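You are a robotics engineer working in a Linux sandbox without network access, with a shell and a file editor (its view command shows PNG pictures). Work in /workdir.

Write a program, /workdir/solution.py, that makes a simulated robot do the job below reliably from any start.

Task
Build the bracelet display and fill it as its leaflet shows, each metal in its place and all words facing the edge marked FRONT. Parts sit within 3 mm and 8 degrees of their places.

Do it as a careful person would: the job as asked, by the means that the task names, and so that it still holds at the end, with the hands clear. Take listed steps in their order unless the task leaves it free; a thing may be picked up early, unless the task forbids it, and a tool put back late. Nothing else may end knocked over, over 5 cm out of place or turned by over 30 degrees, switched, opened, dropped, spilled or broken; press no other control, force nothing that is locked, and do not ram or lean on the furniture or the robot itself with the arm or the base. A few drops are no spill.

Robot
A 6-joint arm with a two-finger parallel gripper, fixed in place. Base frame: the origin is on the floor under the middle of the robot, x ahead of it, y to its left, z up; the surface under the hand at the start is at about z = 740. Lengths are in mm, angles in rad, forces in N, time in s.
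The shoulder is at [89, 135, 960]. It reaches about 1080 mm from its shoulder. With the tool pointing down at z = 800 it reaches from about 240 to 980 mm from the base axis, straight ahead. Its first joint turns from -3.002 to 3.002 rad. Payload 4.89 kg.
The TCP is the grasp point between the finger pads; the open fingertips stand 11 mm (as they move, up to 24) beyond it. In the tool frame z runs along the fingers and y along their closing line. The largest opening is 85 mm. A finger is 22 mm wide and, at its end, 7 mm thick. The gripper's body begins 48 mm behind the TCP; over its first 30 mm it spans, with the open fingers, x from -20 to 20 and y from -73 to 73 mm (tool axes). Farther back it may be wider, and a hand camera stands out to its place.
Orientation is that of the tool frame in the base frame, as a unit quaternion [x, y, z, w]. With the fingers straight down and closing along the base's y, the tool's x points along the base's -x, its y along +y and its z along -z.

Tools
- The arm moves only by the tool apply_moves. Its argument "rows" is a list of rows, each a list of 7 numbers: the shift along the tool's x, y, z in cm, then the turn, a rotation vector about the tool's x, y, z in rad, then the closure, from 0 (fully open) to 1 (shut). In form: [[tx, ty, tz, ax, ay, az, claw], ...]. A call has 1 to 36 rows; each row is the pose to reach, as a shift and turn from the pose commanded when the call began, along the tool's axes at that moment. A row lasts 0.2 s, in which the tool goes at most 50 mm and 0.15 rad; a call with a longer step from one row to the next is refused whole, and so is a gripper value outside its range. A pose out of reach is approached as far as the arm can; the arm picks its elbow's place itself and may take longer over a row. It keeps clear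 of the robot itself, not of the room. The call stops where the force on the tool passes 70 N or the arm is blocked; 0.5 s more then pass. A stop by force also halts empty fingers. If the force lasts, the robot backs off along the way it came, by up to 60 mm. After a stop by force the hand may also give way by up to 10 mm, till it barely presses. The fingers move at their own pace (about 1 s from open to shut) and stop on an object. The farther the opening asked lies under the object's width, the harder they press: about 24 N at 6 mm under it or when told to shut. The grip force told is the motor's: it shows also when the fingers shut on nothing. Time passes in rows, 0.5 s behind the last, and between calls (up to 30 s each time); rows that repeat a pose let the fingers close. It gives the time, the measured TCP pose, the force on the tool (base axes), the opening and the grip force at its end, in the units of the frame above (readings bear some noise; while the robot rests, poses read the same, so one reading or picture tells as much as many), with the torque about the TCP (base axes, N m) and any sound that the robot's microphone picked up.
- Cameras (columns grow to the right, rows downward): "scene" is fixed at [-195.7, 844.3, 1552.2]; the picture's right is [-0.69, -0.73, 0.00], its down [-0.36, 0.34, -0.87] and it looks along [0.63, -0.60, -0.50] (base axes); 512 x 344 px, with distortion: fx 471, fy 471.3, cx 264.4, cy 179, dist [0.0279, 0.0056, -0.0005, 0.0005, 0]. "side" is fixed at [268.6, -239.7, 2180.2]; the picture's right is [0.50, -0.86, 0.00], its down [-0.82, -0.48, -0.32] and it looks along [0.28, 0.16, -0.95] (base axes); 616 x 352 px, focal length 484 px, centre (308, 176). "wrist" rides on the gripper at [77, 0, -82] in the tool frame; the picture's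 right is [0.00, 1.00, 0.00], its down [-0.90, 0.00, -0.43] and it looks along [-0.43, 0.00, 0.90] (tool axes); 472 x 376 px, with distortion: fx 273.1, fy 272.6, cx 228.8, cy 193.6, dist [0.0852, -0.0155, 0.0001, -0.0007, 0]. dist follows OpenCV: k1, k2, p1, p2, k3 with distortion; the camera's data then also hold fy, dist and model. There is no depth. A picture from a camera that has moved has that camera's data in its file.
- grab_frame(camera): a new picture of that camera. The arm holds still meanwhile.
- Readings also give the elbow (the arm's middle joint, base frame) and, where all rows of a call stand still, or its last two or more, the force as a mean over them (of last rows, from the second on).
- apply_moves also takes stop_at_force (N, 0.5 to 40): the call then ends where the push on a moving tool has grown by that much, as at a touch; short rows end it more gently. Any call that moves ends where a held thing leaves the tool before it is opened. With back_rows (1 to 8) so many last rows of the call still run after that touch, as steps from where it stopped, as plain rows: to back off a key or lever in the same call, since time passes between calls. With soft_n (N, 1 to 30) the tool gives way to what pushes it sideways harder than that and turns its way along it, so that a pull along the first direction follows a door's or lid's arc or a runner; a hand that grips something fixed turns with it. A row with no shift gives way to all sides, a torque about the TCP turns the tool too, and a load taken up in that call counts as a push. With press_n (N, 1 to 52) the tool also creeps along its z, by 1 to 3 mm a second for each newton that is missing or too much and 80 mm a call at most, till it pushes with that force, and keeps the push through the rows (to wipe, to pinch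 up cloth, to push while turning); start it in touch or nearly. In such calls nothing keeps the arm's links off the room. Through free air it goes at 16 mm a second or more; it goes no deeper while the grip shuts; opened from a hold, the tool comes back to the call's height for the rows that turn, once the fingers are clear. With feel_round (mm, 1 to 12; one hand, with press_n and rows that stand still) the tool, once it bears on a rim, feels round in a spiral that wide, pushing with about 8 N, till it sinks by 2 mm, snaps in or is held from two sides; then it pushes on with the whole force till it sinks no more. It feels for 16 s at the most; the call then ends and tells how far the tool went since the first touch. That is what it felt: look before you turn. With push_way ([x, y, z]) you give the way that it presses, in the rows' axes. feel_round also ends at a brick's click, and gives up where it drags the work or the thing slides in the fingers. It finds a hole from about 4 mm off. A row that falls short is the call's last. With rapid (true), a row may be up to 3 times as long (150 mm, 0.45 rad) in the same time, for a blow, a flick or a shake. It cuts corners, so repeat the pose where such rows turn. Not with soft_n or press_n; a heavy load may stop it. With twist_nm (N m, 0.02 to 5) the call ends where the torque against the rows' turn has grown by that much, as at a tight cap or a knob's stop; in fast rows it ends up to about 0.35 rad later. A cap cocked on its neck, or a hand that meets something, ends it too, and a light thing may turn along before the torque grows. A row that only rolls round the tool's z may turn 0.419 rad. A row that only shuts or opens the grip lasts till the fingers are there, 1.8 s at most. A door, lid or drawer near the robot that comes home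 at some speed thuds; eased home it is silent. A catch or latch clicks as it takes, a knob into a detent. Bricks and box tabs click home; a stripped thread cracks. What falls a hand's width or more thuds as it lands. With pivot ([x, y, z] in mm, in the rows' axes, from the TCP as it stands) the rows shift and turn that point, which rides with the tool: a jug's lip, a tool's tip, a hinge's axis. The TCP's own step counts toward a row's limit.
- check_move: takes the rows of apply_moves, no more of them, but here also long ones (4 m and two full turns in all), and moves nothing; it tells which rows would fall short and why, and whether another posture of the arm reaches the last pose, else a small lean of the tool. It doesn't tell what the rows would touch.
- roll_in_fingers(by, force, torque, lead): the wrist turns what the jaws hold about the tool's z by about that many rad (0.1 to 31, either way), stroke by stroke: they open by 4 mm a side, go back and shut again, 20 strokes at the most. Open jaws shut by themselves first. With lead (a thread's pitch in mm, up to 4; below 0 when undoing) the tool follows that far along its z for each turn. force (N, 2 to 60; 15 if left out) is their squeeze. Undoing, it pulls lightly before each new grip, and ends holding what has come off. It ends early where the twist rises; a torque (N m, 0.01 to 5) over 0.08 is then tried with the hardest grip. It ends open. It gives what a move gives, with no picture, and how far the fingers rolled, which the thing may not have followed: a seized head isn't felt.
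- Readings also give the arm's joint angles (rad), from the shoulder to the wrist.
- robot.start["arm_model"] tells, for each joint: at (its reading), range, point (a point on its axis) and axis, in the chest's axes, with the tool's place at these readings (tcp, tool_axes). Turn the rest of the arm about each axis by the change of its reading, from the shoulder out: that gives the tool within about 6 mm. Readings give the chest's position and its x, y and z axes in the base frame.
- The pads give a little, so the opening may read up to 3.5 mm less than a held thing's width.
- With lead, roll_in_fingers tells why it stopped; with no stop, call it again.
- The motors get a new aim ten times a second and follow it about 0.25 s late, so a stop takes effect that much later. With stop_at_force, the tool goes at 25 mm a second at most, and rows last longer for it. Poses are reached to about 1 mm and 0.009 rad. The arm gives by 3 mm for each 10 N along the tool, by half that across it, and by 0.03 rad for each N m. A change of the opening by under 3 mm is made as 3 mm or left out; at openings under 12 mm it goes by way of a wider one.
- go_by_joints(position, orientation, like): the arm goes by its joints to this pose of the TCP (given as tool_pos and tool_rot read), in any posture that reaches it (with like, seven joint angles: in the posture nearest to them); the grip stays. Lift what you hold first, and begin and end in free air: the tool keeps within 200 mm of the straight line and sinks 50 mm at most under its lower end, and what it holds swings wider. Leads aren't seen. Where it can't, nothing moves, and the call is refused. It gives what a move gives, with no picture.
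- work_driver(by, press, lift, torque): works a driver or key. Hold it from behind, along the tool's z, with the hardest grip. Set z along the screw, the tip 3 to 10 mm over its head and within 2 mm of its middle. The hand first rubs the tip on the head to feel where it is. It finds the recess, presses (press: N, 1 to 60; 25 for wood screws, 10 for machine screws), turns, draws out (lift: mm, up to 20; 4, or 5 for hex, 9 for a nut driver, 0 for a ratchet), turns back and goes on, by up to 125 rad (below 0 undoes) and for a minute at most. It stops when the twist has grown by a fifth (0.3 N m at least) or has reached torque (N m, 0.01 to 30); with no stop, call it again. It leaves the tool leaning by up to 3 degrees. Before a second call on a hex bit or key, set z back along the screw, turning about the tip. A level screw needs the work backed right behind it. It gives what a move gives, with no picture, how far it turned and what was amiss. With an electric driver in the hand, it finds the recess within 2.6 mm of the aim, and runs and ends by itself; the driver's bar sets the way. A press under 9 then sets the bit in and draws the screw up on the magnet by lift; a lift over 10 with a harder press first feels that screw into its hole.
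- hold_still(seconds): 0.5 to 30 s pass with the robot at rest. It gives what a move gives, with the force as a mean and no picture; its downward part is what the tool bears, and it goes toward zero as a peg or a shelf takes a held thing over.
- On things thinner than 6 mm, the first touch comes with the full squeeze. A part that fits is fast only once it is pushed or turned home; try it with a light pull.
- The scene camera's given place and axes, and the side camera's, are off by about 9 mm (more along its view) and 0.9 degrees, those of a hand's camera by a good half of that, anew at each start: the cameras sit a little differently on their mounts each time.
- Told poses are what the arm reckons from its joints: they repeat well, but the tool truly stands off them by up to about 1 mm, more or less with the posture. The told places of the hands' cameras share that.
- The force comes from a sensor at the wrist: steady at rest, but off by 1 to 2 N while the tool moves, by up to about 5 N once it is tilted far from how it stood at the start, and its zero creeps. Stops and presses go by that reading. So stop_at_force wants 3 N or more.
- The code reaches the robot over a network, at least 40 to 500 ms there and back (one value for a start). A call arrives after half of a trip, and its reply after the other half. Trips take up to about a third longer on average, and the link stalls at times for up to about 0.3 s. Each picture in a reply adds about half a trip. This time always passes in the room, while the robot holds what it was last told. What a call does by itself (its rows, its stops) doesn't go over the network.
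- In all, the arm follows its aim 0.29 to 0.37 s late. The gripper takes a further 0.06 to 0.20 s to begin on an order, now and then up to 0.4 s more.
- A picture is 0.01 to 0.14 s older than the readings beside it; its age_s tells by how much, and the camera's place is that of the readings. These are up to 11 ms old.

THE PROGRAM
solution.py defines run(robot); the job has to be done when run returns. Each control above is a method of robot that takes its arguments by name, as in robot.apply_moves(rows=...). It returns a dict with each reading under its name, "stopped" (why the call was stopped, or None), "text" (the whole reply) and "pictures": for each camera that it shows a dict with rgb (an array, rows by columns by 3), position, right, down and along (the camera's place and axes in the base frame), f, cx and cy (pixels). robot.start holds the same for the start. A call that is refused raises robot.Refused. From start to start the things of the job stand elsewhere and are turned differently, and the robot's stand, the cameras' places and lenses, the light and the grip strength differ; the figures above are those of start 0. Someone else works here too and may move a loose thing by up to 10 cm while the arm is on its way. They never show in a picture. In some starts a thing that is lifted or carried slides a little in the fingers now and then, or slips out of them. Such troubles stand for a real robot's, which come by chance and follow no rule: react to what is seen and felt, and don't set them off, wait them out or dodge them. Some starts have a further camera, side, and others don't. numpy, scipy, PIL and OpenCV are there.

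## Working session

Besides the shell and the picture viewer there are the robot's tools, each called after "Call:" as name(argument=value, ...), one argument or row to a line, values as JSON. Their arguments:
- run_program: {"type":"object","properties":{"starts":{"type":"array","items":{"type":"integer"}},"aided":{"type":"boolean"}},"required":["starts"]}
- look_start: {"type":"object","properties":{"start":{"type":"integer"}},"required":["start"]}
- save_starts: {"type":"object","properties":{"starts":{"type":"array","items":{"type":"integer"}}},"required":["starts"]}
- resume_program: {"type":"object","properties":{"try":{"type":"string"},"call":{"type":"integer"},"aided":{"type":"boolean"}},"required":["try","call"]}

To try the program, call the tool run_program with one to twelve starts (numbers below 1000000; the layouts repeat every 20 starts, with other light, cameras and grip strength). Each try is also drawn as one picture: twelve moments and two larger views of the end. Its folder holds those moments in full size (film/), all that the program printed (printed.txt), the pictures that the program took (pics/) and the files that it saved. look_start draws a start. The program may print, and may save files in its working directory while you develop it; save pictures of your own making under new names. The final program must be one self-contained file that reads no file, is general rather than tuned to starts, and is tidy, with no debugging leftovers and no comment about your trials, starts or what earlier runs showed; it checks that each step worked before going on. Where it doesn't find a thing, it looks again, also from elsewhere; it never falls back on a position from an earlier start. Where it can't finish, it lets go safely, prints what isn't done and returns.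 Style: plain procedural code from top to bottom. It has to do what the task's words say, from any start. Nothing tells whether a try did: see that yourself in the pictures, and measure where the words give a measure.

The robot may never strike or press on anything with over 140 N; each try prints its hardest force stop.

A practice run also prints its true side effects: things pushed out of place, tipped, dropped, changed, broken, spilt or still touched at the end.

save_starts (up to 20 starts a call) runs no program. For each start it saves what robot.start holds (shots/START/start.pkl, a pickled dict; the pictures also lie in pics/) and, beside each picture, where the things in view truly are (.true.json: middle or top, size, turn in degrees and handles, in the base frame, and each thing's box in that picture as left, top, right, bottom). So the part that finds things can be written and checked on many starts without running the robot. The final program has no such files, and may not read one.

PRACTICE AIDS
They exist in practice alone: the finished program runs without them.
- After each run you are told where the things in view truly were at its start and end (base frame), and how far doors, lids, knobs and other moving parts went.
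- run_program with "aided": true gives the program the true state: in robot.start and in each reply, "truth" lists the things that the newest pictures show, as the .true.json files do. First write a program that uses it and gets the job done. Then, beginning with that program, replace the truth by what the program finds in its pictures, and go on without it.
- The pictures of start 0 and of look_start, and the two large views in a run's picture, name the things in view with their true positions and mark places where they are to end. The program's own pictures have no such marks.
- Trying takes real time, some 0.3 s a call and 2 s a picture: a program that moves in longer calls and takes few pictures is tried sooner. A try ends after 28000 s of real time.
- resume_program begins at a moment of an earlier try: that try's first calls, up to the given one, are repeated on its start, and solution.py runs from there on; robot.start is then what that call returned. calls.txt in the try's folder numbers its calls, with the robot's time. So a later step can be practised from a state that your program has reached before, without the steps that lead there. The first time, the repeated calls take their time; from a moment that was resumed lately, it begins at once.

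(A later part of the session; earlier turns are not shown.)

```bash
cd /workdir/dev; cat s6_find.py
```

```text
# ---------------------------------------------------------------- finding the parts

COUNT = {"board": 1, "tray": 1, "side": 2, "step": 2, "sign": 1, "former": 6, "cuff": 6}
# The heights over the table at which each kind is laid out.
LAID_OUT = {"board": (0,), "tray": (0,), "side": (24,), "step": (18,), "sign": (12,),
            "former": (0, BOARD_HEIGHT), "cuff": (0, BOARD_HEIGHT)}
# The ways in which a part can rest on level ground, upright first.
RESTS = {"side": [pose(z=13), pose(z=5, pitch=90), pose(z=5, pitch=-90)],
         "step": [pose(), pose(z=27, roll=90), pose(z=27, roll=-90), pose(z=16, roll=180)],
         "sign": [pose(), pose(z=2, roll=90), pose(z=2, roll=-90)],
         "former": [pose(), pose(z=20.1, roll=90), pose(z=20.1, roll=-90), pose(z=26, roll=180)],
         "cuff": [pose(), pose(z=23.2, roll=90), pose(z=19.5, roll=-90)]}
# The agreement from which on a part counts as found.
CONFIRMED = {"board": 0.45, "tray": 0.45, "side": 0.42, "step": 0.38, "sign": 0.4, "former": 0.33, "cuff": 0.28}
# How each metal tints what it mirrors.
TINTS = {"aluminium": (0.0, 0.0), "brass": (0.47, -1.2), "copper": (0.85, -0.62)}


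def parts_of(kind):
    return [part for part in state["parts"] if part["kind"] == kind]


def display():
    """The plinth and what has been put in place on it."""
    return [part for part in state["parts"] if part["placed"]]


def bodies_of(parts):
    return [(SHAPES[part["kind"]], part["pose"]) for part in parts]


def hiding(*parts):
    """The other known parts, which may hide these."""
    return bodies_of(all_but(state["held"], *parts))


def lettering(views, T, points):
    """How much the brightness varies over these points of a part, as it does where words stand."""
    colours = colours_at(views, T, points)
    return np.std(brightness(colours)) if len(colours) > 30 else 0.0


def sign_words(views, T):
    facing = [view for view in views if transform(inverse(T), camera_of(view)[:3, 3])[1] < -40]
    return lettering(facing, T @ pose(roll=90), patch((-100, 100), (14, 32), 2.5, 3.3))


def tints_of(cuff, views):
    """Compares the colours on a cuff's wall with those of the ground that the wall mirrors."""
    T, rows, tints = cuff["pose"], oval_edges(29.8, 22.3, 7.5, np.linspace(130, 410, 57), [(1, 0)]), []
    for view in views:
        to_eye = transform(inverse(T), camera_of(view)[:3, 3]) - rows[:, :3]
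        slant = (to_eye * rows[:, 6:9]).sum(1) / np.linalg.norm(to_eye, axis=1)
        out, seen, both = np.sign(slant)[:, None] * rows[:, 6:9], np.abs(slant) > 0.25, []
        for points in (transform(T, rows[:, :3] + out), transform(T, rows[:, :3] + 9 * out - [0, 0, 7.5])):
            pixels, inside = project(view, points)
            seen &= inside & ~blocked(view, points, hiding(cuff))
            both.append(tint_of(sample(view["image"], pixels)))
        tints.append((both[0] - both[1])[seen])
    return np.vstack(tints)


def name_metals(cuffs, views):
    """Adds what the views show of these cuffs' colours, and shares the metals out, two cuffs to each."""
    for cuff in cuffs:
        if not cuff["handled"]:
            cuff["tints"] = np.vstack([cuff.get("tints", np.zeros((1, 2))), tints_of(cuff, views)])
    cuffs, metals = parts_of("cuff"), 2 * list(TINTS)
    if cuffs:
        misfit = [[np.sum((np.median(cuff["tints"], axis=0) - TINTS[metal]) ** 2)
                   + 100 * (cuff["handled"] and cuff["metal"] != metal) for metal in metals] for cuff in cuffs]
        for i, j in zip(*linear_sum_assignment(misfit)):
            cuffs[i]["metal"] = metals[j]


def middle_of(kind, T):
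    return transform(T, [0, 0, SHAPES[kind]["points"][:, 2].max() / 2])


def looks_right(kind, views, T):
    """Whether the colours suit a part of this kind, and no known part is in its place."""
    for other in all_but(*parts_of("board"), *parts_of("tray")):
        distance = np.linalg.norm(middle_of(kind, T) - middle_of(other["kind"], other["pose"]))
        if distance < (30 if kind == other["kind"] else 15) and kind not in ("board", "tray"):
            return False
    dark = {"former": patch((-17, 17), (-7, 7), 13, 5), "sign": transform(pose(roll=90), patch((-100, 100), (6, 38), 0, 8))}
    if kind not in dark:
        return True
    colours = colours_at(views, T, dark[kind], hiding())
    return len(colours) > 10 and np.median(colours[:, 0]) < 0.45 * state["plinth_red"]


def fit_loose(kind, views, guess, others):
    """Fits a loose part: lying as laid out if it may be, else level at any height, or else anyhow."""
    laid_out = [pose(*guess[:2, 3], TABLE + height, yaw_of(guess)) for height in LAID_OUT[kind]
                if abs(guess[2, 3] - TABLE - height) < 12 and tilt_of(guess) < 25]
    level = [levelled(guess)] if tilt_of(guess) < 25 and not laid_out else []
    return fit(kind, views, [(laid_out, LYING), (level, LEVEL), ([guess], LOOSE)], others)


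def add_part(kind, T, views):
    if kind == "sign":
        T = max(T, T @ pose(yaw=180), key=lambda turned: sign_words(views, turned))
    state["parts"].append({"kind": kind, "pose": T, "home": T, "metal": None, "placed": False, "handled": False,
                           "fallen": False, "failed": []})


def discover(kind, views):
    """Adds the parts of a kind that the views show lying as laid out, and that aren't known yet."""
    fits = []
    for view in views:
        for _, guess in search(view, kind, 1.1 * (camera_of(view)[2, 3] - TABLE), [pose(z=np.mean(LAID_OUT[kind]))], 8):
            if not any(apart(guess, T)[0] < 8 and score > CONFIRMED[kind] + 0.1 for T, score in fits):
                fits.append(fit_loose(kind, views, guess, hiding()))
    for T, score in sorted(fits, key=lambda pair: -pair[1]):
        if score > CONFIRMED[kind] and len(parts_of(kind)) < COUNT[kind] and looks_right(kind, views, T):
            add_part(kind, T, views)
            show(f"found {kind} {score:.2f}", T)


def refit(part, views):
    """Fits a part anew; tells whether the views confirm it."""
    kind = part["kind"]
    if part["placed"]:
        T, score = fit(kind, views, [([part["pose"]], SEATED), ([part["pose"]], LOOSE)], hiding(part))
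    else:
        T, score = fit_loose(kind, views, part["pose"], hiding(part))
    show(f"  refit {kind} {score:.2f}", T, part["pose"])
    if score > CONFIRMED[kind] - 0.08:
        part["pose"] = T
    return score > CONFIRMED[kind] - 0.08


def in_sight(part, views):
    """Whether a view has nearly all of a part in it."""
    points = transform(part["pose"], SHAPES[part["kind"]]["edges"][::4, :3])
    return any(np.mean(project(view, points)[1] & ~blocked(view, points, hiding(part))) > 0.8 for view in views)


def take_stock(views, kinds):
    """Forgets the loose parts that are gone from their places, and adds those that are new."""
    for kind in kinds:
        for part in parts_of(kind):
            if not part["placed"] and in_sight(part, views) and not refit(part, views):
                state["parts"] = all_but(part)
        if len(parts_of(kind)) < COUNT[kind]:
            discover(kind, views)
    name_metals(parts_of("cuff"), views)
    show("  metals " + " ".join(f"{c['metal'][:2]}{np.round(np.median(c['tints'], axis=0), 2)}" for c in parts_of("cuff")))


def find_plinth(robot):
    """Finds the plinth and its FRONT, and calibrates the wrist camera on it; tells whether that worked."""
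    for _ in range(4):
        scene = make_view(robot.grab_frame(camera="scene")["pictures"]["scene"])
        score, T = search(scene, "plinth", 700, [pose()], 1, 4.0)[0]
        view = views_round(robot, T[:3, 3], [(0, 0, 0, 370, 0)])[0] if score > 0.45 else look(robot)
        _, T = search(view, "plinth", 400, [pose()], 1, 3.0)[0]
        views = [view, *views_round(robot, T[:3, 3], [(0, -60, 0, 300, 25), (0, -170, 0, 330, 0), (0, -50, -110, 230, 0),
                                                      (-40, 0, 0, 190, 0), (0, 50, 90, 230, 0), (0, 170, 0, 330, 0)])]
        T, score = calibrate(views, T)
        if score > 0.62:
            front = patch((-22, 22), (-90, -80), PLINTH_HEIGHT, 1.5)
            add_part("plinth", max(T, T @ pose(yaw=180), key=lambda turned: lettering(views, turned, front)), views)
            state["parts"][0]["placed"], state["table"] = True, pose(*T[:3, 3], bearing(T[:, 3]))
            state["plinth_red"] = np.median(colours_at(views, T, patch((-90, 90), (-70, 70), PLINTH_HEIGHT, 20))[:, 0])
            ground = colours_at(views, state["table"], patch((-220, -150), (-120, 120), 0, 10))
            state["table_tint"] = np.median(tint_of(ground), axis=0)
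            show(f"plinth {score:.2f}", state["parts"][0]["pose"])
            return True
    return False


def find_surroundings(robot):
    """Finds the wall at the table's right edge and the leaflet behind the plinth, to keep off them."""
    centre, views = state["table"][:3, 3], []
    for spots in ([(20, 0, 0, 400, 10), (-20, -280, -10, 440, 0)], [(0, -300, -60, 400, 0), (60, 80, 0, 400, 0)]):
        views += views_round(robot, centre, spots)
        wall_rise, wall = border(views[1:], state["table"] @ pose(y=-570), bareness, 400, 80, 180)
        card_rise, card = border(views, state["table"] @ pose(220, yaw=-90), brightness, 410, 130, 110)
        if wall_rise > 0.3 and card_rise > 0.8:
            break
    if wall_rise > 0.3:
        state["wall"], state["table"] = wall, pose(*centre, yaw_of(wall))
    if card_rise > 0.8:
        state["leaflet"] = transform(card @ pose(roll=59), patch((-220, 220), (0, 330), 0, 12))
    show(f"wall {wall_rise:.2f} leaflet {card_rise:.2f}", wall)


def survey(robot, shift):
    """Takes stock of the parts to the left and right of the plinth, from viewpoints moved by `shift`."""
    centre = transform(state["table"], [*shift, 0])
    views = views_round(robot, centre, [(x, y, 0, 260, 0) for x, y in (
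        (130, -210), (130, -370), (-10, -370), (-150, -370), (-150, -210), (-10, -210))])
    take_stock(views, ("board", "former", "cuff"))
    views = views_round(robot, centre, [(-90, 290, 0, 350, 0), (-30, 350, 30, 300, 15), (80, 300, -30, 300, 0)])
    take_stock(views, ("tray", "side", "step", "sign"))


def views_near(robot, place, kind, spread):
    distance = 250 if kind in ("former", "cuff") else 340
    return views_round(robot, place, [(-spread, -spread, 0, distance, 0), (-spread, spread, 0, distance, 10),
                                      (spread, spread / 2, 0, distance, 0), (spread, -spread, 0, distance, 0)])


def look_round(robot, part):
    """Takes stock of the parts near one that wasn't as expected."""
    views = views_near(robot, part["pose"][:3, 3], part["kind"], 60)
    take_stock(views, ("former", "cuff") if part["kind"] in ("former", "cuff") else ("side", "step", "sign"))


def fallen_pose(part, views):
    """Where the views show a fallen part, at any height and lying any way, and the agreement there."""
    kind, top = part["kind"], part["pose"][2, 3] - TABLE
    rests = [shifted(rest, z=height) for rest in RESTS[kind] for height in np.arange(5, max(top, 6), 25)]
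    guesses = [pair for view in views for pair in search(view, kind, 170, rests, 4)]
    guesses = [T for _, T in sorted(guesses, key=lambda pair: -pair[0]) if looks_right(kind, views, T)]
    fits = [fit(kind, views, [([T], LOOSE)], hiding()) for T in guesses[:40]]
    for T, _ in sorted(fits, key=lambda pair: -pair[1])[:4]:
        about = pose(*middle_of(kind, T))
        leans = [about @ pose(0, 0, 0, turn, lean) @ pose(yaw=-turn) @ inverse(about) @ T
                 for lean in (6, 15, 28) for turn in range(0, 360, 45)]
        fits.append(fit(kind, views, [(leans, LOOSE)], hiding()))
    return max((pair for pair in fits if looks_right(kind, views, pair[0])), key=lambda pair: pair[1], default=(None, 0))


def hunt(robot, part):
    """Looks for a part that slipped out of the fingers, and at what it may have hit."""
    kind, state["parts"] = part["kind"], all_but(part)
    move(robot, within_reach(shifted(state["hand"], z=80)))
    grip(robot, 85)
    for spread in (55, 110, 190):
        views = views_near(robot, part["pose"][:3, 3] - [0, 0, 25], kind, spread)
        follow_display(views)
        for other in all_but(*display()):
            if in_sight(other, views):
                refit(other, views)
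        T, score = fallen_pose(part, views)
        show(f"hunt {score:.2f}", T)
        if score > CONFIRMED[kind]:
            part.update(pose=T, fallen=False, failed=[])
            state["parts"].append(part)
            return


def follow_display(views):
    """Moves the plinth and all that is on it to where the views show them; tells whether they do."""
    parts = display()
    motion = fit_motion(bodies_of(parts), views, parts[0]["pose"], LYING, hiding(*parts))
    score = max(agreement(part["kind"], views, motion @ part["pose"], hiding(part)) for part in parts)
    show(f"  display {score:.2f}", motion @ parts[0]["pose"], parts[0]["pose"])
    if score > 0.35:
        for part in parts:
            part["pose"] = motion @ part["pose"]
    return score > 0.35


def find_display(robot):
    """Looks for the display from higher up, in case it has been moved."""
    plinth = display()[0]["pose"]
    views = views_near(robot, plinth[:3, 3], "plinth", 50)
    guesses = [T for view in views for _, T in search(view, "plinth", 220, [pose()], 2, 3.0)]
    T, score = fit("plinth", views, [([plinth], LYING), (guesses, LYING)])
    T = min(T, T @ pose(yaw=180), key=lambda turned: apart(plinth, turned)[1])
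    if score > 0.35:
        for part in display():
            part["pose"] = T @ inverse(plinth) @ part["pose"]
    return follow_display(views)
```

```bash
cd /workdir/dev; cat s7_handle.py hook.py rep.py ov.py ed.py base.py
```

```text
# ---------------------------------------------------------------- choosing a grasp

def oval_holds(a, b, z, slants):
    """Holds across an oval, for slants from its short axis with their costs."""
    return [((0, 0, z), turn + side * slant, 2 * np.hypot(a * np.sin(np.radians(slant)), b * np.cos(np.radians(slant))), cost)
            for slant, cost in slants for side in ((1, -1) if slant % 90 else (1,)) for turn in (0, 180)]


# Where the pads meet a part, the hand's turn, the width there and a cost.
HOLDS = {"side": [((0, 22, 53), 90, 10, 0), ((0, 22, 53), -90, 10, 10)],
         "step": [((x, 0, 4.5), yaw, 54, abs(x) / 8) for x in (0, -34, 34) for yaw in (0, 180)],
         "sign": [((0, 0, 33), yaw, 4, 0) for yaw in (0, 180)],
         "former": oval_holds(27.4, 20.1, 13, ((0, 0), (30, 2.5), (55, 4), (90, 3))),
         "cuff": oval_holds(30.7, 23.2, 7.5, ((60, 0), (54, 0.75), (48, 1.5), (72, 0), (90, 0)))}
# How far the fingertips reach past that point, and a cost.
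DEPTHS = {"side": ((9, 0),), "step": ((4, 0), (2, 1.5)), "sign": ((7, 0),),
          "former": ((4, 0), (-3, 2)), "cuff": ((5, 0), (2, 1.5), (-1.5, 3))}
GRASPS = {kind: [{"hand": pose(*point, yaw, pitch) @ pose(z=fingertip(width) - depth), "width": width, "cost": cost + more}
                 for point, yaw, width, cost in holds for depth, more in DEPTHS[kind] for pitch in np.arange(-180, 180, 7.5)]
          for kind, holds in HOLDS.items()}


def room_at(hand, width, points):
    """The room that the hand has round a grasp; far below zero where the arm can't take the pose."""
    over = hand @ pose(z=35)
    if (abs(roll_of(hand)) > ROLL_LIMIT - 5 or tilt_of(hand) > 62 or max(stretch(hand), stretch(over)) > -3
            or np.hypot(*(arm_of(over)[0] - SHOULDER)[:2]) < 290):
        return -100.0
    return min(room_round(hand, hand_boxes(width + 7), points, 3.0), wall_room(hand, width) - 6, wall_room(over, width) - 6)


def steadied(T):
    """A part's pose without a tilt that is too small to be measured."""
    return levelled(T) if tilt_of(T) < 3.5 else T


def best_grasp(part, targets):
    """The best grasp both for picking a part and for placing it at one of these poses.

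    It comes with that target and with a merit, which is under -20 where the hand has no room.
    """
    T, points, own = steadied(part["pose"]), obstacles(part), shifted(part["pose"], z=100)
    options, best = [], {"merit": -np.inf}
    for grasp in GRASPS[part["kind"]]:
        lean = tilt_of(T @ grasp["hand"])
        if lean < 62:
            failures = sum(np.allclose(grasp["hand"][:3, :3], other[:3, :3], atol=0.2) for other in part["failed"])
            options += [(grasp["cost"] + 3 * failures + lean / 12 + tilt_of(target @ grasp["hand"]) / 5, grasp, target)
                        for target in targets]
    for cost, grasp, target in sorted(options, key=lambda option: option[0]):
        if 5 - cost <= best["merit"]:
            break
        hand, width = grasp["hand"], grasp["width"]
        room = room_at(T @ hand, width, points)
        if room > -100:
            room = min(room, room_at(target @ hand, width, points) + 1)
            if room_round(own @ hand, hand_boxes(width + 7), transform(own, SHAPES[part["kind"]]["points"])) < 1:
                room = -100
        merit = min(room, 5) - 40 * (room < 0.7) - cost
        if merit > best["merit"]:
            best = {**grasp, "target": target, "merit": merit, "room": room}
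    return best


# ---------------------------------------------------------------- picking

# How a held part may have moved, in the hand's frame: hardly, by sliding, or by sliding and tipping.
FIRM = leeway(0.05, 0.5, 0.05, 0.05, 0.05, 0.3)
SLID = leeway(3, 0.5, 4, 0.05, 0.05, 0.3)
TIPPED = leeway(3, 0.5, 4, 0.1, 6, 0.3)


def sight(robot, hand, kind, height):
    """Two views from the sides of the place under a hand pose, with the hand turned as it is there."""
    near = {"side": -10, "step": -50, "sign": -50}.get(kind, 35)
    return [view_from(robot, raised(hand @ pose(x, y, height), 15)) for x, y in ((near, -45), (75, 40))]


def hover_height(kind, grasp):
    """How far the hand has to go back from a grasp to have its fingertips clear of the part."""
    points = transform(inverse(grasp["hand"]), SHAPES[kind]["points"])
    return points[np.abs(points[:, 0]) < 25, 2].max() + fingertip(grasp["width"]) + 12


def check_hold(robot):
    """Looks how the held part sits in the fingers now; a slip has to show clearly to be believed."""
    view, kind, before = look(robot), state["held"]["kind"], state["in_hand"]
    view.update(told=inverse(state["hand"]) @ view["told"], tool=UPRIGHT, held=[])
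    oval = leeway(0, 0, 0, 2, 0, 4) * (kind in ("former", "cuff"))
    shifts = [pose(x, 0, z) @ before for x, z in ((0, 0), (0, -4), (0, -9), (0, 4), (4, 0), (-4, 0))]
    tips = [pose(z=z, pitch=pitch) @ before for z in (0, -5) for pitch in (-14, -6, 0, 6, 14)]
    tiers = [([before], FIRM + oval), (shifts, SLID + oval), (tips, TIPPED + oval)]
    state["in_hand"], score = fit(kind, [view], tiers, (), pose())
    show(f"  hold {score:.2f} {state['opening']}", state["in_hand"] @ inverse(before))


def pick(robot, part, targets):
    """Takes a part in a way that suits one of these targets and lifts it; tells whether it is in the hand."""
    kind, metal, grasp = part["kind"], part["metal"], best_grasp(part, targets)
    views = sight(robot, steadied(part["pose"]) @ grasp["hand"], kind, hover_height(kind, grasp) + 10)
    if not refit(part, views):
        return False
    if kind == "cuff":
        name_metals([part], views)
    grasp = best_grasp(part, targets)
    show(f"  grasp merit {grasp['merit']:.1f} room {grasp['room']:.1f} w {grasp['width']:.0f}", grasp["hand"])
    if part["metal"] != metal or grasp["room"] < 0:
        return False
    width, hover = grasp["width"], hover_height(kind, grasp)
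    grip(robot, width + (14 if width < 20 else 8))
    views.append(view_from(robot, steadied(part["pose"]) @ grasp["hand"] @ pose(z=hover)))
    if agreement(kind, views[-1:], part["pose"], hiding(part)) < 0.15 or not refit(part, views):
        return False
    hand = steadied(part["pose"]) @ grasp["hand"]
    if settle(robot, hand @ pose(z=hover - 8)) and creep(robot, hand, 2.5, 5):
        grip(robot, 0)
        if abs(state["opening"] - width) < 1.3:
            state.update(held=part, in_hand=inverse(state["hand"]) @ part["pose"], width=width)
            part["handled"] = True
            check_hold(robot)
            creep(robot, shifted(state["hand"], z=20), 2.5, 20)
            return state["held"] is part
    show(f"  missed: opening {state['opening']} for {width:.1f}, {state['stopped']}", state["hand"], hand)
    part["failed"].append(grasp["hand"])
    grip(robot, max(state["opening"], width + 10))
    move(robot, hand @ pose(z=hover), 10)
    return False


# ---------------------------------------------------------------- placing

# How far a part goes down from first meeting its carrier until it is home.
ENTRY = {"side": 13, "step": 8, "sign": 19, "former": 8, "cuff": 26}


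def alike(kind, T):
    """The poses that are the same to look at for a part of this kind."""
    return [T, T @ pose(yaw=180)] if kind in ("step", "former") else [T]


def seats_of(job):
    """Where a part may go, by where the parts that carry it really are."""
    plinth = display()[0]["pose"]
    seat, carriers = levelled(plinth) @ job["place"], [other["part"] for other in job["on"]]
    if len(carriers) == 2:
        left, right = (transform(part["pose"], job["place"][:3, 3] - [0, 0, PLINTH_HEIGHT]) for part in carriers)
        seat = pose(*(left + right) / 2, bearing(right - left))
    elif carriers:
        T = min(alike(carriers[0]["kind"], levelled(carriers[0]["pose"])), key=lambda T: apart(T, plinth)[1])
        seat = T @ inverse(job["on"][0]["place"]) @ job["place"]
    return alike(job["kind"], shifted(seat, z=plinth[2, 3] + job["place"][2, 3] - seat[2, 3]))


def sight_seat(robot, job, hand):
    """Measures the display and a job's carriers, with the hand turned as it will be there."""
    views = sight(robot, hand, job["kind"], ENTRY[job["kind"]] + 20)
    if not follow_display(views) and find_display(robot):
        return
    for carrier in job["on"]:
        if in_sight(carrier["part"], views):
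            refit(carrier["part"], views)


def best_target(targets):
    """The target that suits the way the part is held, and the room that the hand has there."""
    points = obstacles()
    hands = [target @ inverse(state["in_hand"]) for target in targets]
    rooms = [room_at(hand, state["width"], points) for hand in hands]
    best = np.argmax([min(room, 5) - abs(roll_of(hand)) / 500 - tilt_of(hand) / 20 for room, hand in zip(rooms, hands)])
    return targets[best], rooms[best]


def lower(robot, target, entry, offsets):
    """Lowers the held part onto a target, trying these offsets while it lands on a rim; tells whether it is down."""
    for x, y in offsets:
        if not travel(robot, shifted(target, z=entry + 16) @ inverse(state["in_hand"])):
            return False
        check_hold(robot)
        hand = target @ inverse(state["in_hand"])
        if room_at(hand, state["width"], obstacles()) < -1:
            return False
        aim = shifted(hand, *levelled(hand)[:3, :3] @ [x, y, 0])
        if settle(robot, shifted(aim, z=entry + 4)):
            creep(robot, shifted(aim, z=-8), 1.0, 4)
        show(f"  down {x} {y} " + str(state["stopped"])[:18], state["hand"], hand)
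        if not state["held"]:
            return False
        if state["stopped"] and state["hand"][2, 3] - hand[2, 3] < max(entry / 2, 3.5):
            return True
        move(robot, shifted(aim, z=entry + 16), 8)
        if not state["held"]:
            return False
    return False


def insert(robot, job):
    """Brings the held part into its place; tells whether it went home."""
    for offsets in ([(0, 0), (0, 0)], [(0, 0), (1.2, 0), (-1.2, 0), (0, 1.1), (0, -1.1), (2.4, 0), (-2.4, 0)]):
        target, room = best_target(seats_of(job))
        if room < -1:
            return False
        if len(offsets) > 2:
            sight_seat(robot, job, target @ inverse(state["in_hand"]))
        if state["held"] and lower(robot, best_target(seats_of(job))[0], ENTRY[job["kind"]], offsets):
            return True
        if not state["held"]:
            return False
    return False


def release(robot):
    """Lets go and draws the hand back."""
    state["held"] = None
    grip(robot, state["opening"] + 8)
    move(robot, state["hand"] @ pose(z=35), 8)


def free_spot(robot, kind):
    """A pose on the bare table, between the display and the robot, with room round it."""
    frame = state["table"] @ pose(-220, yaw=90)
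    views, points = views_round(robot, frame[:3, 3], [(0, 0, 0, 380, 0)]), obstacles()
    half = SHAPES[kind]["points"][:, 0].max() + 25
    ground = patch((-half, half), (-50, 50), 0, 10)

    def merit(T):
        bare = np.nan_to_num(measure_at(views, transform(T, ground), bareness)) > 0.3
        return bare.mean() + room_round(shifted(T, z=60), np.array([[[-half, -50, -99], [half, 50, 0]]]), points, 9) / 200
    return max((frame @ pose(*place) for place in patch((-200, 200), (-60, 60), 0, 20)), key=merit)


def resting_places(robot, part):
    """Lists of poses in which to put a part down meanwhile, the most useful first."""
    kind = part["kind"]
    if kind in ("side", "sign"):
        return [[part["home"]]]
    spot = free_spot(robot, kind)
    turns = (0, 180) if kind == "step" else range(0, 360, 45)
    return [[spot @ pose(yaw=turn) @ rest for turn in turns for rest in rests] for rests in (RESTS[kind][:1], RESTS[kind][1:3])]


def put_down(robot, places):
    """Puts the held part down in the first of the lists of poses that the hand has room for."""
    entry = 16 if state["held"]["kind"] in ("side", "sign") else 0
    for targets in places:
        target, room = best_target(targets)
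        if room > -1 and lower(robot, target, entry, [(0, 0), (0, 1), (0, -1)]):
            break
        if not state["held"]:
            return
    else:
        travel(robot, raised(shifted(state["hand"], *(places[0][0][:2, 3] - state["hand"][:2, 3])), 25))
        for _ in range(5):
            if not creep(robot, shifted(state["hand"], z=-60), 2.0, 4):
                break
    if state["held"]:
        release(robot)


# ---------------------------------------------------------------- the job

def leaflet():
    """The leaflet's steps in their order: each part's kind, metal and place, and the steps that carry it."""
    def job(name, kind, place, on=(), metal=None):
        return {"name": name, "kind": kind, "place": place, "on": on, "metal": metal, "part": None}
    sides = [job(f"{name} side", "side", pose(x, 0, PLINTH_HEIGHT)) for name, x in (("left", -SIDE_X), ("right", SIDE_X))]
    steps = [job(f"{name} step", "step", pose(0, y, z), sides) for name, y, z in (("lower", -57.5, 44), ("upper", 22.5, 80))]
    formers = [job(f"{name} former of the {step['name']}", "former", step["place"] @ pose(x, 0, STEP_THICKNESS), [step])
               for step in steps for name, x in zip(("left", "middle", "right"), PEG_X)]
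    cuffs = [job(f"{metal} cuff on the {former['name']}", "cuff", former["place"], [former], metal)
             for former, metal in zip(formers, ("aluminium", "brass", "copper", "copper", "aluminium", "brass"))]
    cuffs.sort(key=lambda cuff: cuff["metal"])
    return [*sides, *steps, *formers, *cuffs, job("sign", "sign", pose(0, 74.6, 115), sides)]


def sits_within(job, distance, angle):
    """Whether a job's part is this near to its place."""
    kind, T = job["kind"], job["part"]["pose"]
    return any(np.linalg.norm(middle_of(kind, T) - middle_of(kind, place)) < distance and apart(T, place)[1] < angle
               for place in alike(kind, levelled(display()[0]["pose"]) @ job["place"]))


def next_part(job):
    """The loose part to take for a job: one that lies on the display, else the one that is easiest to take."""
    def merit(part):
        on_display = (np.abs(transform(inverse(display()[0]["pose"]), part["pose"][:3, 3])[:2]) < [135, 95]).all()
        return best_grasp(part, seats_of(job))["merit"] + 200 * on_display
    return max((part for part in parts_of(job["kind"]) if not part["placed"] and part["metal"] == job["metal"]),
               key=merit, default=None)


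def turn_over(robot, part):
    """Moves a part that can't go into its place directly to where it can be taken better."""
    places = resting_places(robot, part)
    for i, targets in enumerate(places):
        if best_grasp(part, targets)["merit"] > -30:
            if pick(robot, part, targets):
                put_down(robot, places[i:])
            return


def place_part(robot, job, part, patience):
    """Picks a part, puts it in its place and looks how it sits; tells whether it sits well."""
    grasp = best_grasp(part, seats_of(job))
    if grasp["merit"] < -30:
        turn_over(robot, part)
        return False
    sight_seat(robot, job, grasp["target"] @ grasp["hand"])
    if not pick(robot, part, seats_of(job)):
        return False
    if not insert(robot, job):
        if state["held"]:
            put_down(robot, resting_places(robot, part))
        return False
    hand = state["hand"]
    release(robot)
    views = sight(robot, hand, job["kind"], 40)
    follow_display(views)
    job["part"], part["placed"] = part, True
    part["placed"] = refit(part, views) and (sits_within(job, 2.2, 5.5) if patience else sits_within(job, 3, 8))
    show(f"  placed {part['placed']}", part["pose"], display()[0]["pose"] @ job["place"])
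    return part["placed"]


def do_job(robot, job):
    """Does one step of the leaflet; tells whether it is done."""
    shifts = [(0, 0), (-80, 60), (60, 30)]
    for attempt in range(10):
        part = next_part(job)
        if part is None and not shifts:
            return False
        if part is None:
            survey(robot, shifts.pop(0))
            continue
        show(f"== {job['name']}", part["pose"])
        if place_part(robot, job, part, attempt < 3):
            return True
        if part["fallen"]:
            hunt(robot, part)
        else:
            grip(robot, 85)
            look_round(robot, part)
    return False


def inspect(robot, jobs):
    """Looks at the whole display, and takes back the steps whose parts aren't in their places any more."""
    grip(robot, 85)
    views = views_round(robot, display()[0]["pose"][:3, 3] + [0, 0, 50], [
        (0, -60, 0, 240, 0), (-60, 0, 0, 230, 15), (0, 60, 0, 240, 0), (40, 0, 0, 270, 0)])
    follow_display(views)
    for job in jobs:
        if is_done(job) and in_sight(job["part"], views):
            job["part"]["placed"] = refit(job["part"], views) and sits_within(job, 3, 8)
            show(f"  final {job['name']} {job['part']['placed']}", job["part"]["pose"], display()[0]["pose"] @ job["place"])


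def is_done(job):
    return job["part"] is not None and job["part"]["placed"]


def run(robot):
    note(robot.start)
    first = make_view(robot.start["pictures"]["wrist"])
    state["tool_in_camera"] = inverse(first["told"]) @ state["hand"] @ UPRIGHT
    jobs = leaflet()
    if find_plinth(robot):
        find_surroundings(robot)
        survey(robot, (0, 0))
        for _ in range(2):
            went_well = all(do_job(robot, job) for job in jobs if not is_done(job))
            inspect(robot, jobs)
            if not went_well or all(map(is_done, jobs)):
                break
    missing = [job["name"] for job in jobs if not is_done(job)]
    print("Not done: " + "; ".join(missing) if missing else "The display is built and filled.")

# ---- dev hook
import pickle, time as _time
_LOG=[]; _look=look; _run=run
def look(robot):
    v=_look(robot); e={k:x for k,x in v.items() if k not in ('image','held')}; e['rgb']=robot._pic['rgb']; e['truth']=robot._truth
    import sys; f=sys._getframe(1); e['by']=f.f_code.co_name+'<'+f.f_back.f_code.co_name
    e['state']=pickle.loads(pickle.dumps({k:x for k,x in state.items() if k not in ('views','survey')})); e['n']=robot._n; _LOG.append(e)
    e['i']=len(_LOG)-1
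    return v
class _R:
    def __init__(s,r): s._r=r; s.start=r.start; s.Refused=r.Refused; s._n=0; s._truth=None; s._calls=open('trace.txt','w')
    def __getattr__(s,n):
        def f(**k):
            o=getattr(s._r,n)(**k); s._n+=1
            if n=='grab_frame' and k['camera']=='wrist': s._pic=o['pictures'][k['camera']]; s._truth=o.get('truth'); print(s._n,'look',len(_LOG),file=s._calls)
            elif 'tool_pos' in o:
                import sys; fr=sys._getframe(1); names=[]
                while fr and len(names)<4: names.append(fr.f_code.co_name); fr=fr.f_back
                extra={a:b for a,b in o.items() if a not in ('text','time','tool_pos','tool_rot','force','moment','grip_width','finger_force','joint angles','elbow','chest position','chest axes','pictures','truth',"joints allow a turn about the tool's z of") and b}
                print(s._n,'<'.join(names[1:]),len(k.get('rows',[])),{a:b for a,b in k.items() if a!='rows'} or '',o['time'],o['tool_pos'],o['force'],o['moment'],o['grip_width'],o['finger_force'],extra or '',file=s._calls)
            s._calls.flush()
            return o
        return f
def run(robot):
    t=_time.process_time()
    try: _run(_R(robot))
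    finally:
        pickle.dump(_LOG,open('log.pkl','wb')); pickle.dump({k:x for k,x in state.items() if k not in ('views','survey')},open('state.pkl','wb')); print('cpu',round(_time.process_time()-t))
_dbg=open('dbg.txt','w')
def show(name, T=None, ref=None):
    if T is None: print(f"[{len(_LOG)-1}]",name,file=_dbg); return
    if ref is not None:
        D=inverse(ref)@T
        if abs(yaw_of(D))>150: D=D@pose(yaw=180)
        T=D; name+=' d'
    e=Rotation.from_matrix(T[:3,:3]).as_euler('ZYX',degrees=True)
    print(f"[{len(_LOG)-1}]",name,'%.1f %.1f %.1f | %.1f %.1f %.1f'%(*T[:3,3],*e),file=_dbg); _dbg.flush()
_print=print
def print(*a,**k):
    if 'file' in k: return _print(*a,**k)
    _print(*a,file=_dbg); _dbg.flush()
    _print(*a)
# rep.py runs : short report of the debug logs
import sys,glob,re
for run in sum((sorted(glob.glob('/workdir/runs/'+r),key=lambda x:(x[:17],int(x.split('start')[1]))) for r in sys.argv[1:]),[]):
    L=open(run+'/dbg.txt').read().splitlines(); o=[]; job=''; seen={}
    for l in L:
        t=l.split('] ',1)[-1].strip(); i=l.split(']')[0][1:] if l.startswith('[') else ''
        n=[float(x) for x in re.findall(r'-?\d+\.\d+',t)]
        if t.startswith('=='):
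            job=re.sub(r' -?\d.*','',t[3:]).replace(' of the','').replace(' on the','').replace(' step','').replace(' former',' f'); seen[job]=seen.get(job,0)+1
        elif t.startswith(('missed','hunt','The ','Not done','placed False')) and 'built' not in t: o.append(f'{i} {job}: {t[:110]}')
        elif t.startswith('down') and (n[-4]>2.5 or 'None' in t or n[-4]<-3.5): o.append(f'{i} {job}: {t[:80]}')
        elif t.startswith('hold') and (max(map(abs,n[-6:-3]))>2 or max(map(abs,n[-3:]))>3.5 or n[0]<.3): o.append(f'{i} {job}: {t}')
        elif t.startswith('final') and 'False' in t: o.append(f'{i} {t}')
        elif t.startswith('display') and (n[0]<.35 or max(map(abs,n[1:3]))>2): o.append(f'{i} {job}: {t}')
    F=[[float(x) for x in re.findall(r'-?\d+\.\d+',l)] for l in L if ' final ' in l]
    print(run[14:],L[-2][:30],L[-1],'| finals',len(F),'max mm %.1f deg %.1f'%(max([sum(x*x for x in f[:3])**.5 for f in F]+[0]),max([max(map(abs,f[3:])) for f in F]+[0])),'| retries',{k:v for k,v in seen.items() if v>1})
    for x in o[:int(__import__('os').environ.get('N',14))]: print('    ',x)
# usage: ov.py run idx,idx,.. [scale] [cols] [n=no overlay]   (state taken from the NEXT look unless index ends with '!')
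from dbg import *
G=source('s0_head','s1_pose','s2_shape','s3_vision','s4_fit'); globals().update({k:v for k,v in G.items() if not k.startswith('__')})
run=glob.glob('/workdir/runs/'+sys.argv[1]+'*')[0]; L=views_of(G,run)
if len(sys.argv)<3:
    print(' | '.join(f"{e['i']} n{e['n']} {e['by']}" for e in L)); sys.exit()
sc=float(sys.argv[3]) if len(sys.argv)>3 else 1.5; cols=int(sys.argv[4]) if len(sys.argv)>4 else 2; ims=[]
for a in sys.argv[2].split(','):
    i=int(a.split(':')[0]); j=int(a.split(':')[1]) if ':' in a else i
    v=L[i]; st=L[j]['state']; state['mount']=st['mount']; items=[]
    for p in st['parts']:
        if p['kind'] not in SHAPES: continue
        items.append((SHAPES[p['kind']], v['tool']@np.diag([-1.,1,-1,1])@st['in_hand'] if p is st['held'] else p['pose']))
    v['held']=[]
    if len(sys.argv)>5: items=[]
    v['rgb']=np.uint8(255*(v['rgb']/255.)**0.75)
    im=overlay(G,v,items,sc); cv2.putText(im,f"{i} {v['by']}",(5,im.shape[0]-8),0,.5,(0,255,255)); ims.append(im)
grid(ims,cols,'../pics/a.png')
def sub(f,a,b,n=1):
    f='/workdir/dev/'+f; s=open(f).read(); assert a in s,(f,a); open(f,'w').write(s.replace(a,b,n))
def cut(f,a,b,new):
    f='/workdir/dev/'+f; s=open(f).read(); i=s.index(a); j=s.index(b,i) if b else len(s); open(f,'w').write(s[:i]+new+s[j:])
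import numpy as np, cv2, pickle
from scipy.spatial.transform import Rotation as Rot
CAM=np.array([77.,0,-82])
DOWN=Rot.from_quat([0,1,0,0])
class S: pass
LOG=[]
def init(robot):
    S.r=robot; S.last=robot.start; S.claw=0.0
def pos(): return np.array(S.last['tool_pos'],float)
def rot(): return Rot.from_quat(S.last['tool_rot'])
def wrap(a): return (a+180)%360-180
def Rz(a): return Rot.from_euler('z',a,degrees=True)
def down(yaw,tilt=0.0):
    return Rz(yaw)*Rot.from_euler('y',-tilt,degrees=True)*DOWN
def heading(p):
    x,y=p[0]-60,p[1]; return np.degrees(np.arctan2(y,x)-np.arcsin(133/np.hypot(x,y)))
def split(R):
    q=(R*DOWN.inv()).as_quat(); yaw=np.degrees(2*np.arctan2(q[2],q[3]))
    return yaw,(Rz(-yaw)*R*DOWN.inv()).as_rotvec()
def send(rows,**kw):
    S.last=S.r.apply_moves(rows=[[float(x) for x in r] for r in rows],**kw); return S.last
def move(p=None,R=None,claw=None,step=40,astep=0.13,**kw):
    p=pos() if p is None else np.array(p,float); R=rot() if R is None else R
    if claw is not None: S.claw=claw
    while True:
        p0,R0=pos(),rot(); y0,t0=split(R0); y1,t1=split(R)
        r0,r1=wrap(y0-heading(p0)),wrap(y1-heading(p))
        n=int(max(1,np.ceil(np.linalg.norm(p-p0)/step),np.ceil((np.radians(abs(r1-r0+heading(p)-heading(p0)))+np.linalg.norm(t1-t0))/astep*1.1)))
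        m=min(n,36); rows=[]
        for k in range(1,m+1):
            s=k/n; q=p0+(p-p0)*s; Q=Rz(heading(q)+r0+(r1-r0)*s)*Rot.from_rotvec(t0+(t1-t0)*s)*DOWN
            rows.append([*(R0.inv().apply(q-p0)/10),*(R0.inv()*Q).as_rotvec(),S.claw])
        o=send(rows,**kw)
        if o['stopped']: print('stopped',o['stopped']); return o
        if m==n: return o
def snap(tag='',cam='wrist'):
    g=S.r.grab_frame(camera=cam)['pictures'][cam]
    LOG.append(dict(tag=tag,pic=g,p=pos(),q=np.array(S.last['tool_rot']),w=S.last['grip_width'],j=S.last['joint angles']))
    return g
def lookat(t,yaw,tilt,d,up=12,tag='',safe=960):
    R=down(yaw,tilt)
    a=R.apply([-np.sin(np.radians(25.5+up)),0,np.cos(np.radians(25.5+up))]) if False else R.apply([-np.sin(np.radians(25.5-up)),0,np.cos(np.radians(25.5-up))])
    p=np.array(t)-a*d-R.apply(CAM)
    if safe:
        move([*pos()[:2],max(pos()[2],safe)]); move([p[0],p[1],max(p[2],safe)],R)
    r=move(p,R)
    print(tag,np.round(pos()-p,1),np.round((rot()*R.inv()).as_rotvec(),4))
    return snap(tag)
def dump(): pickle.dump(LOG,open('log.pkl','wb'))
```

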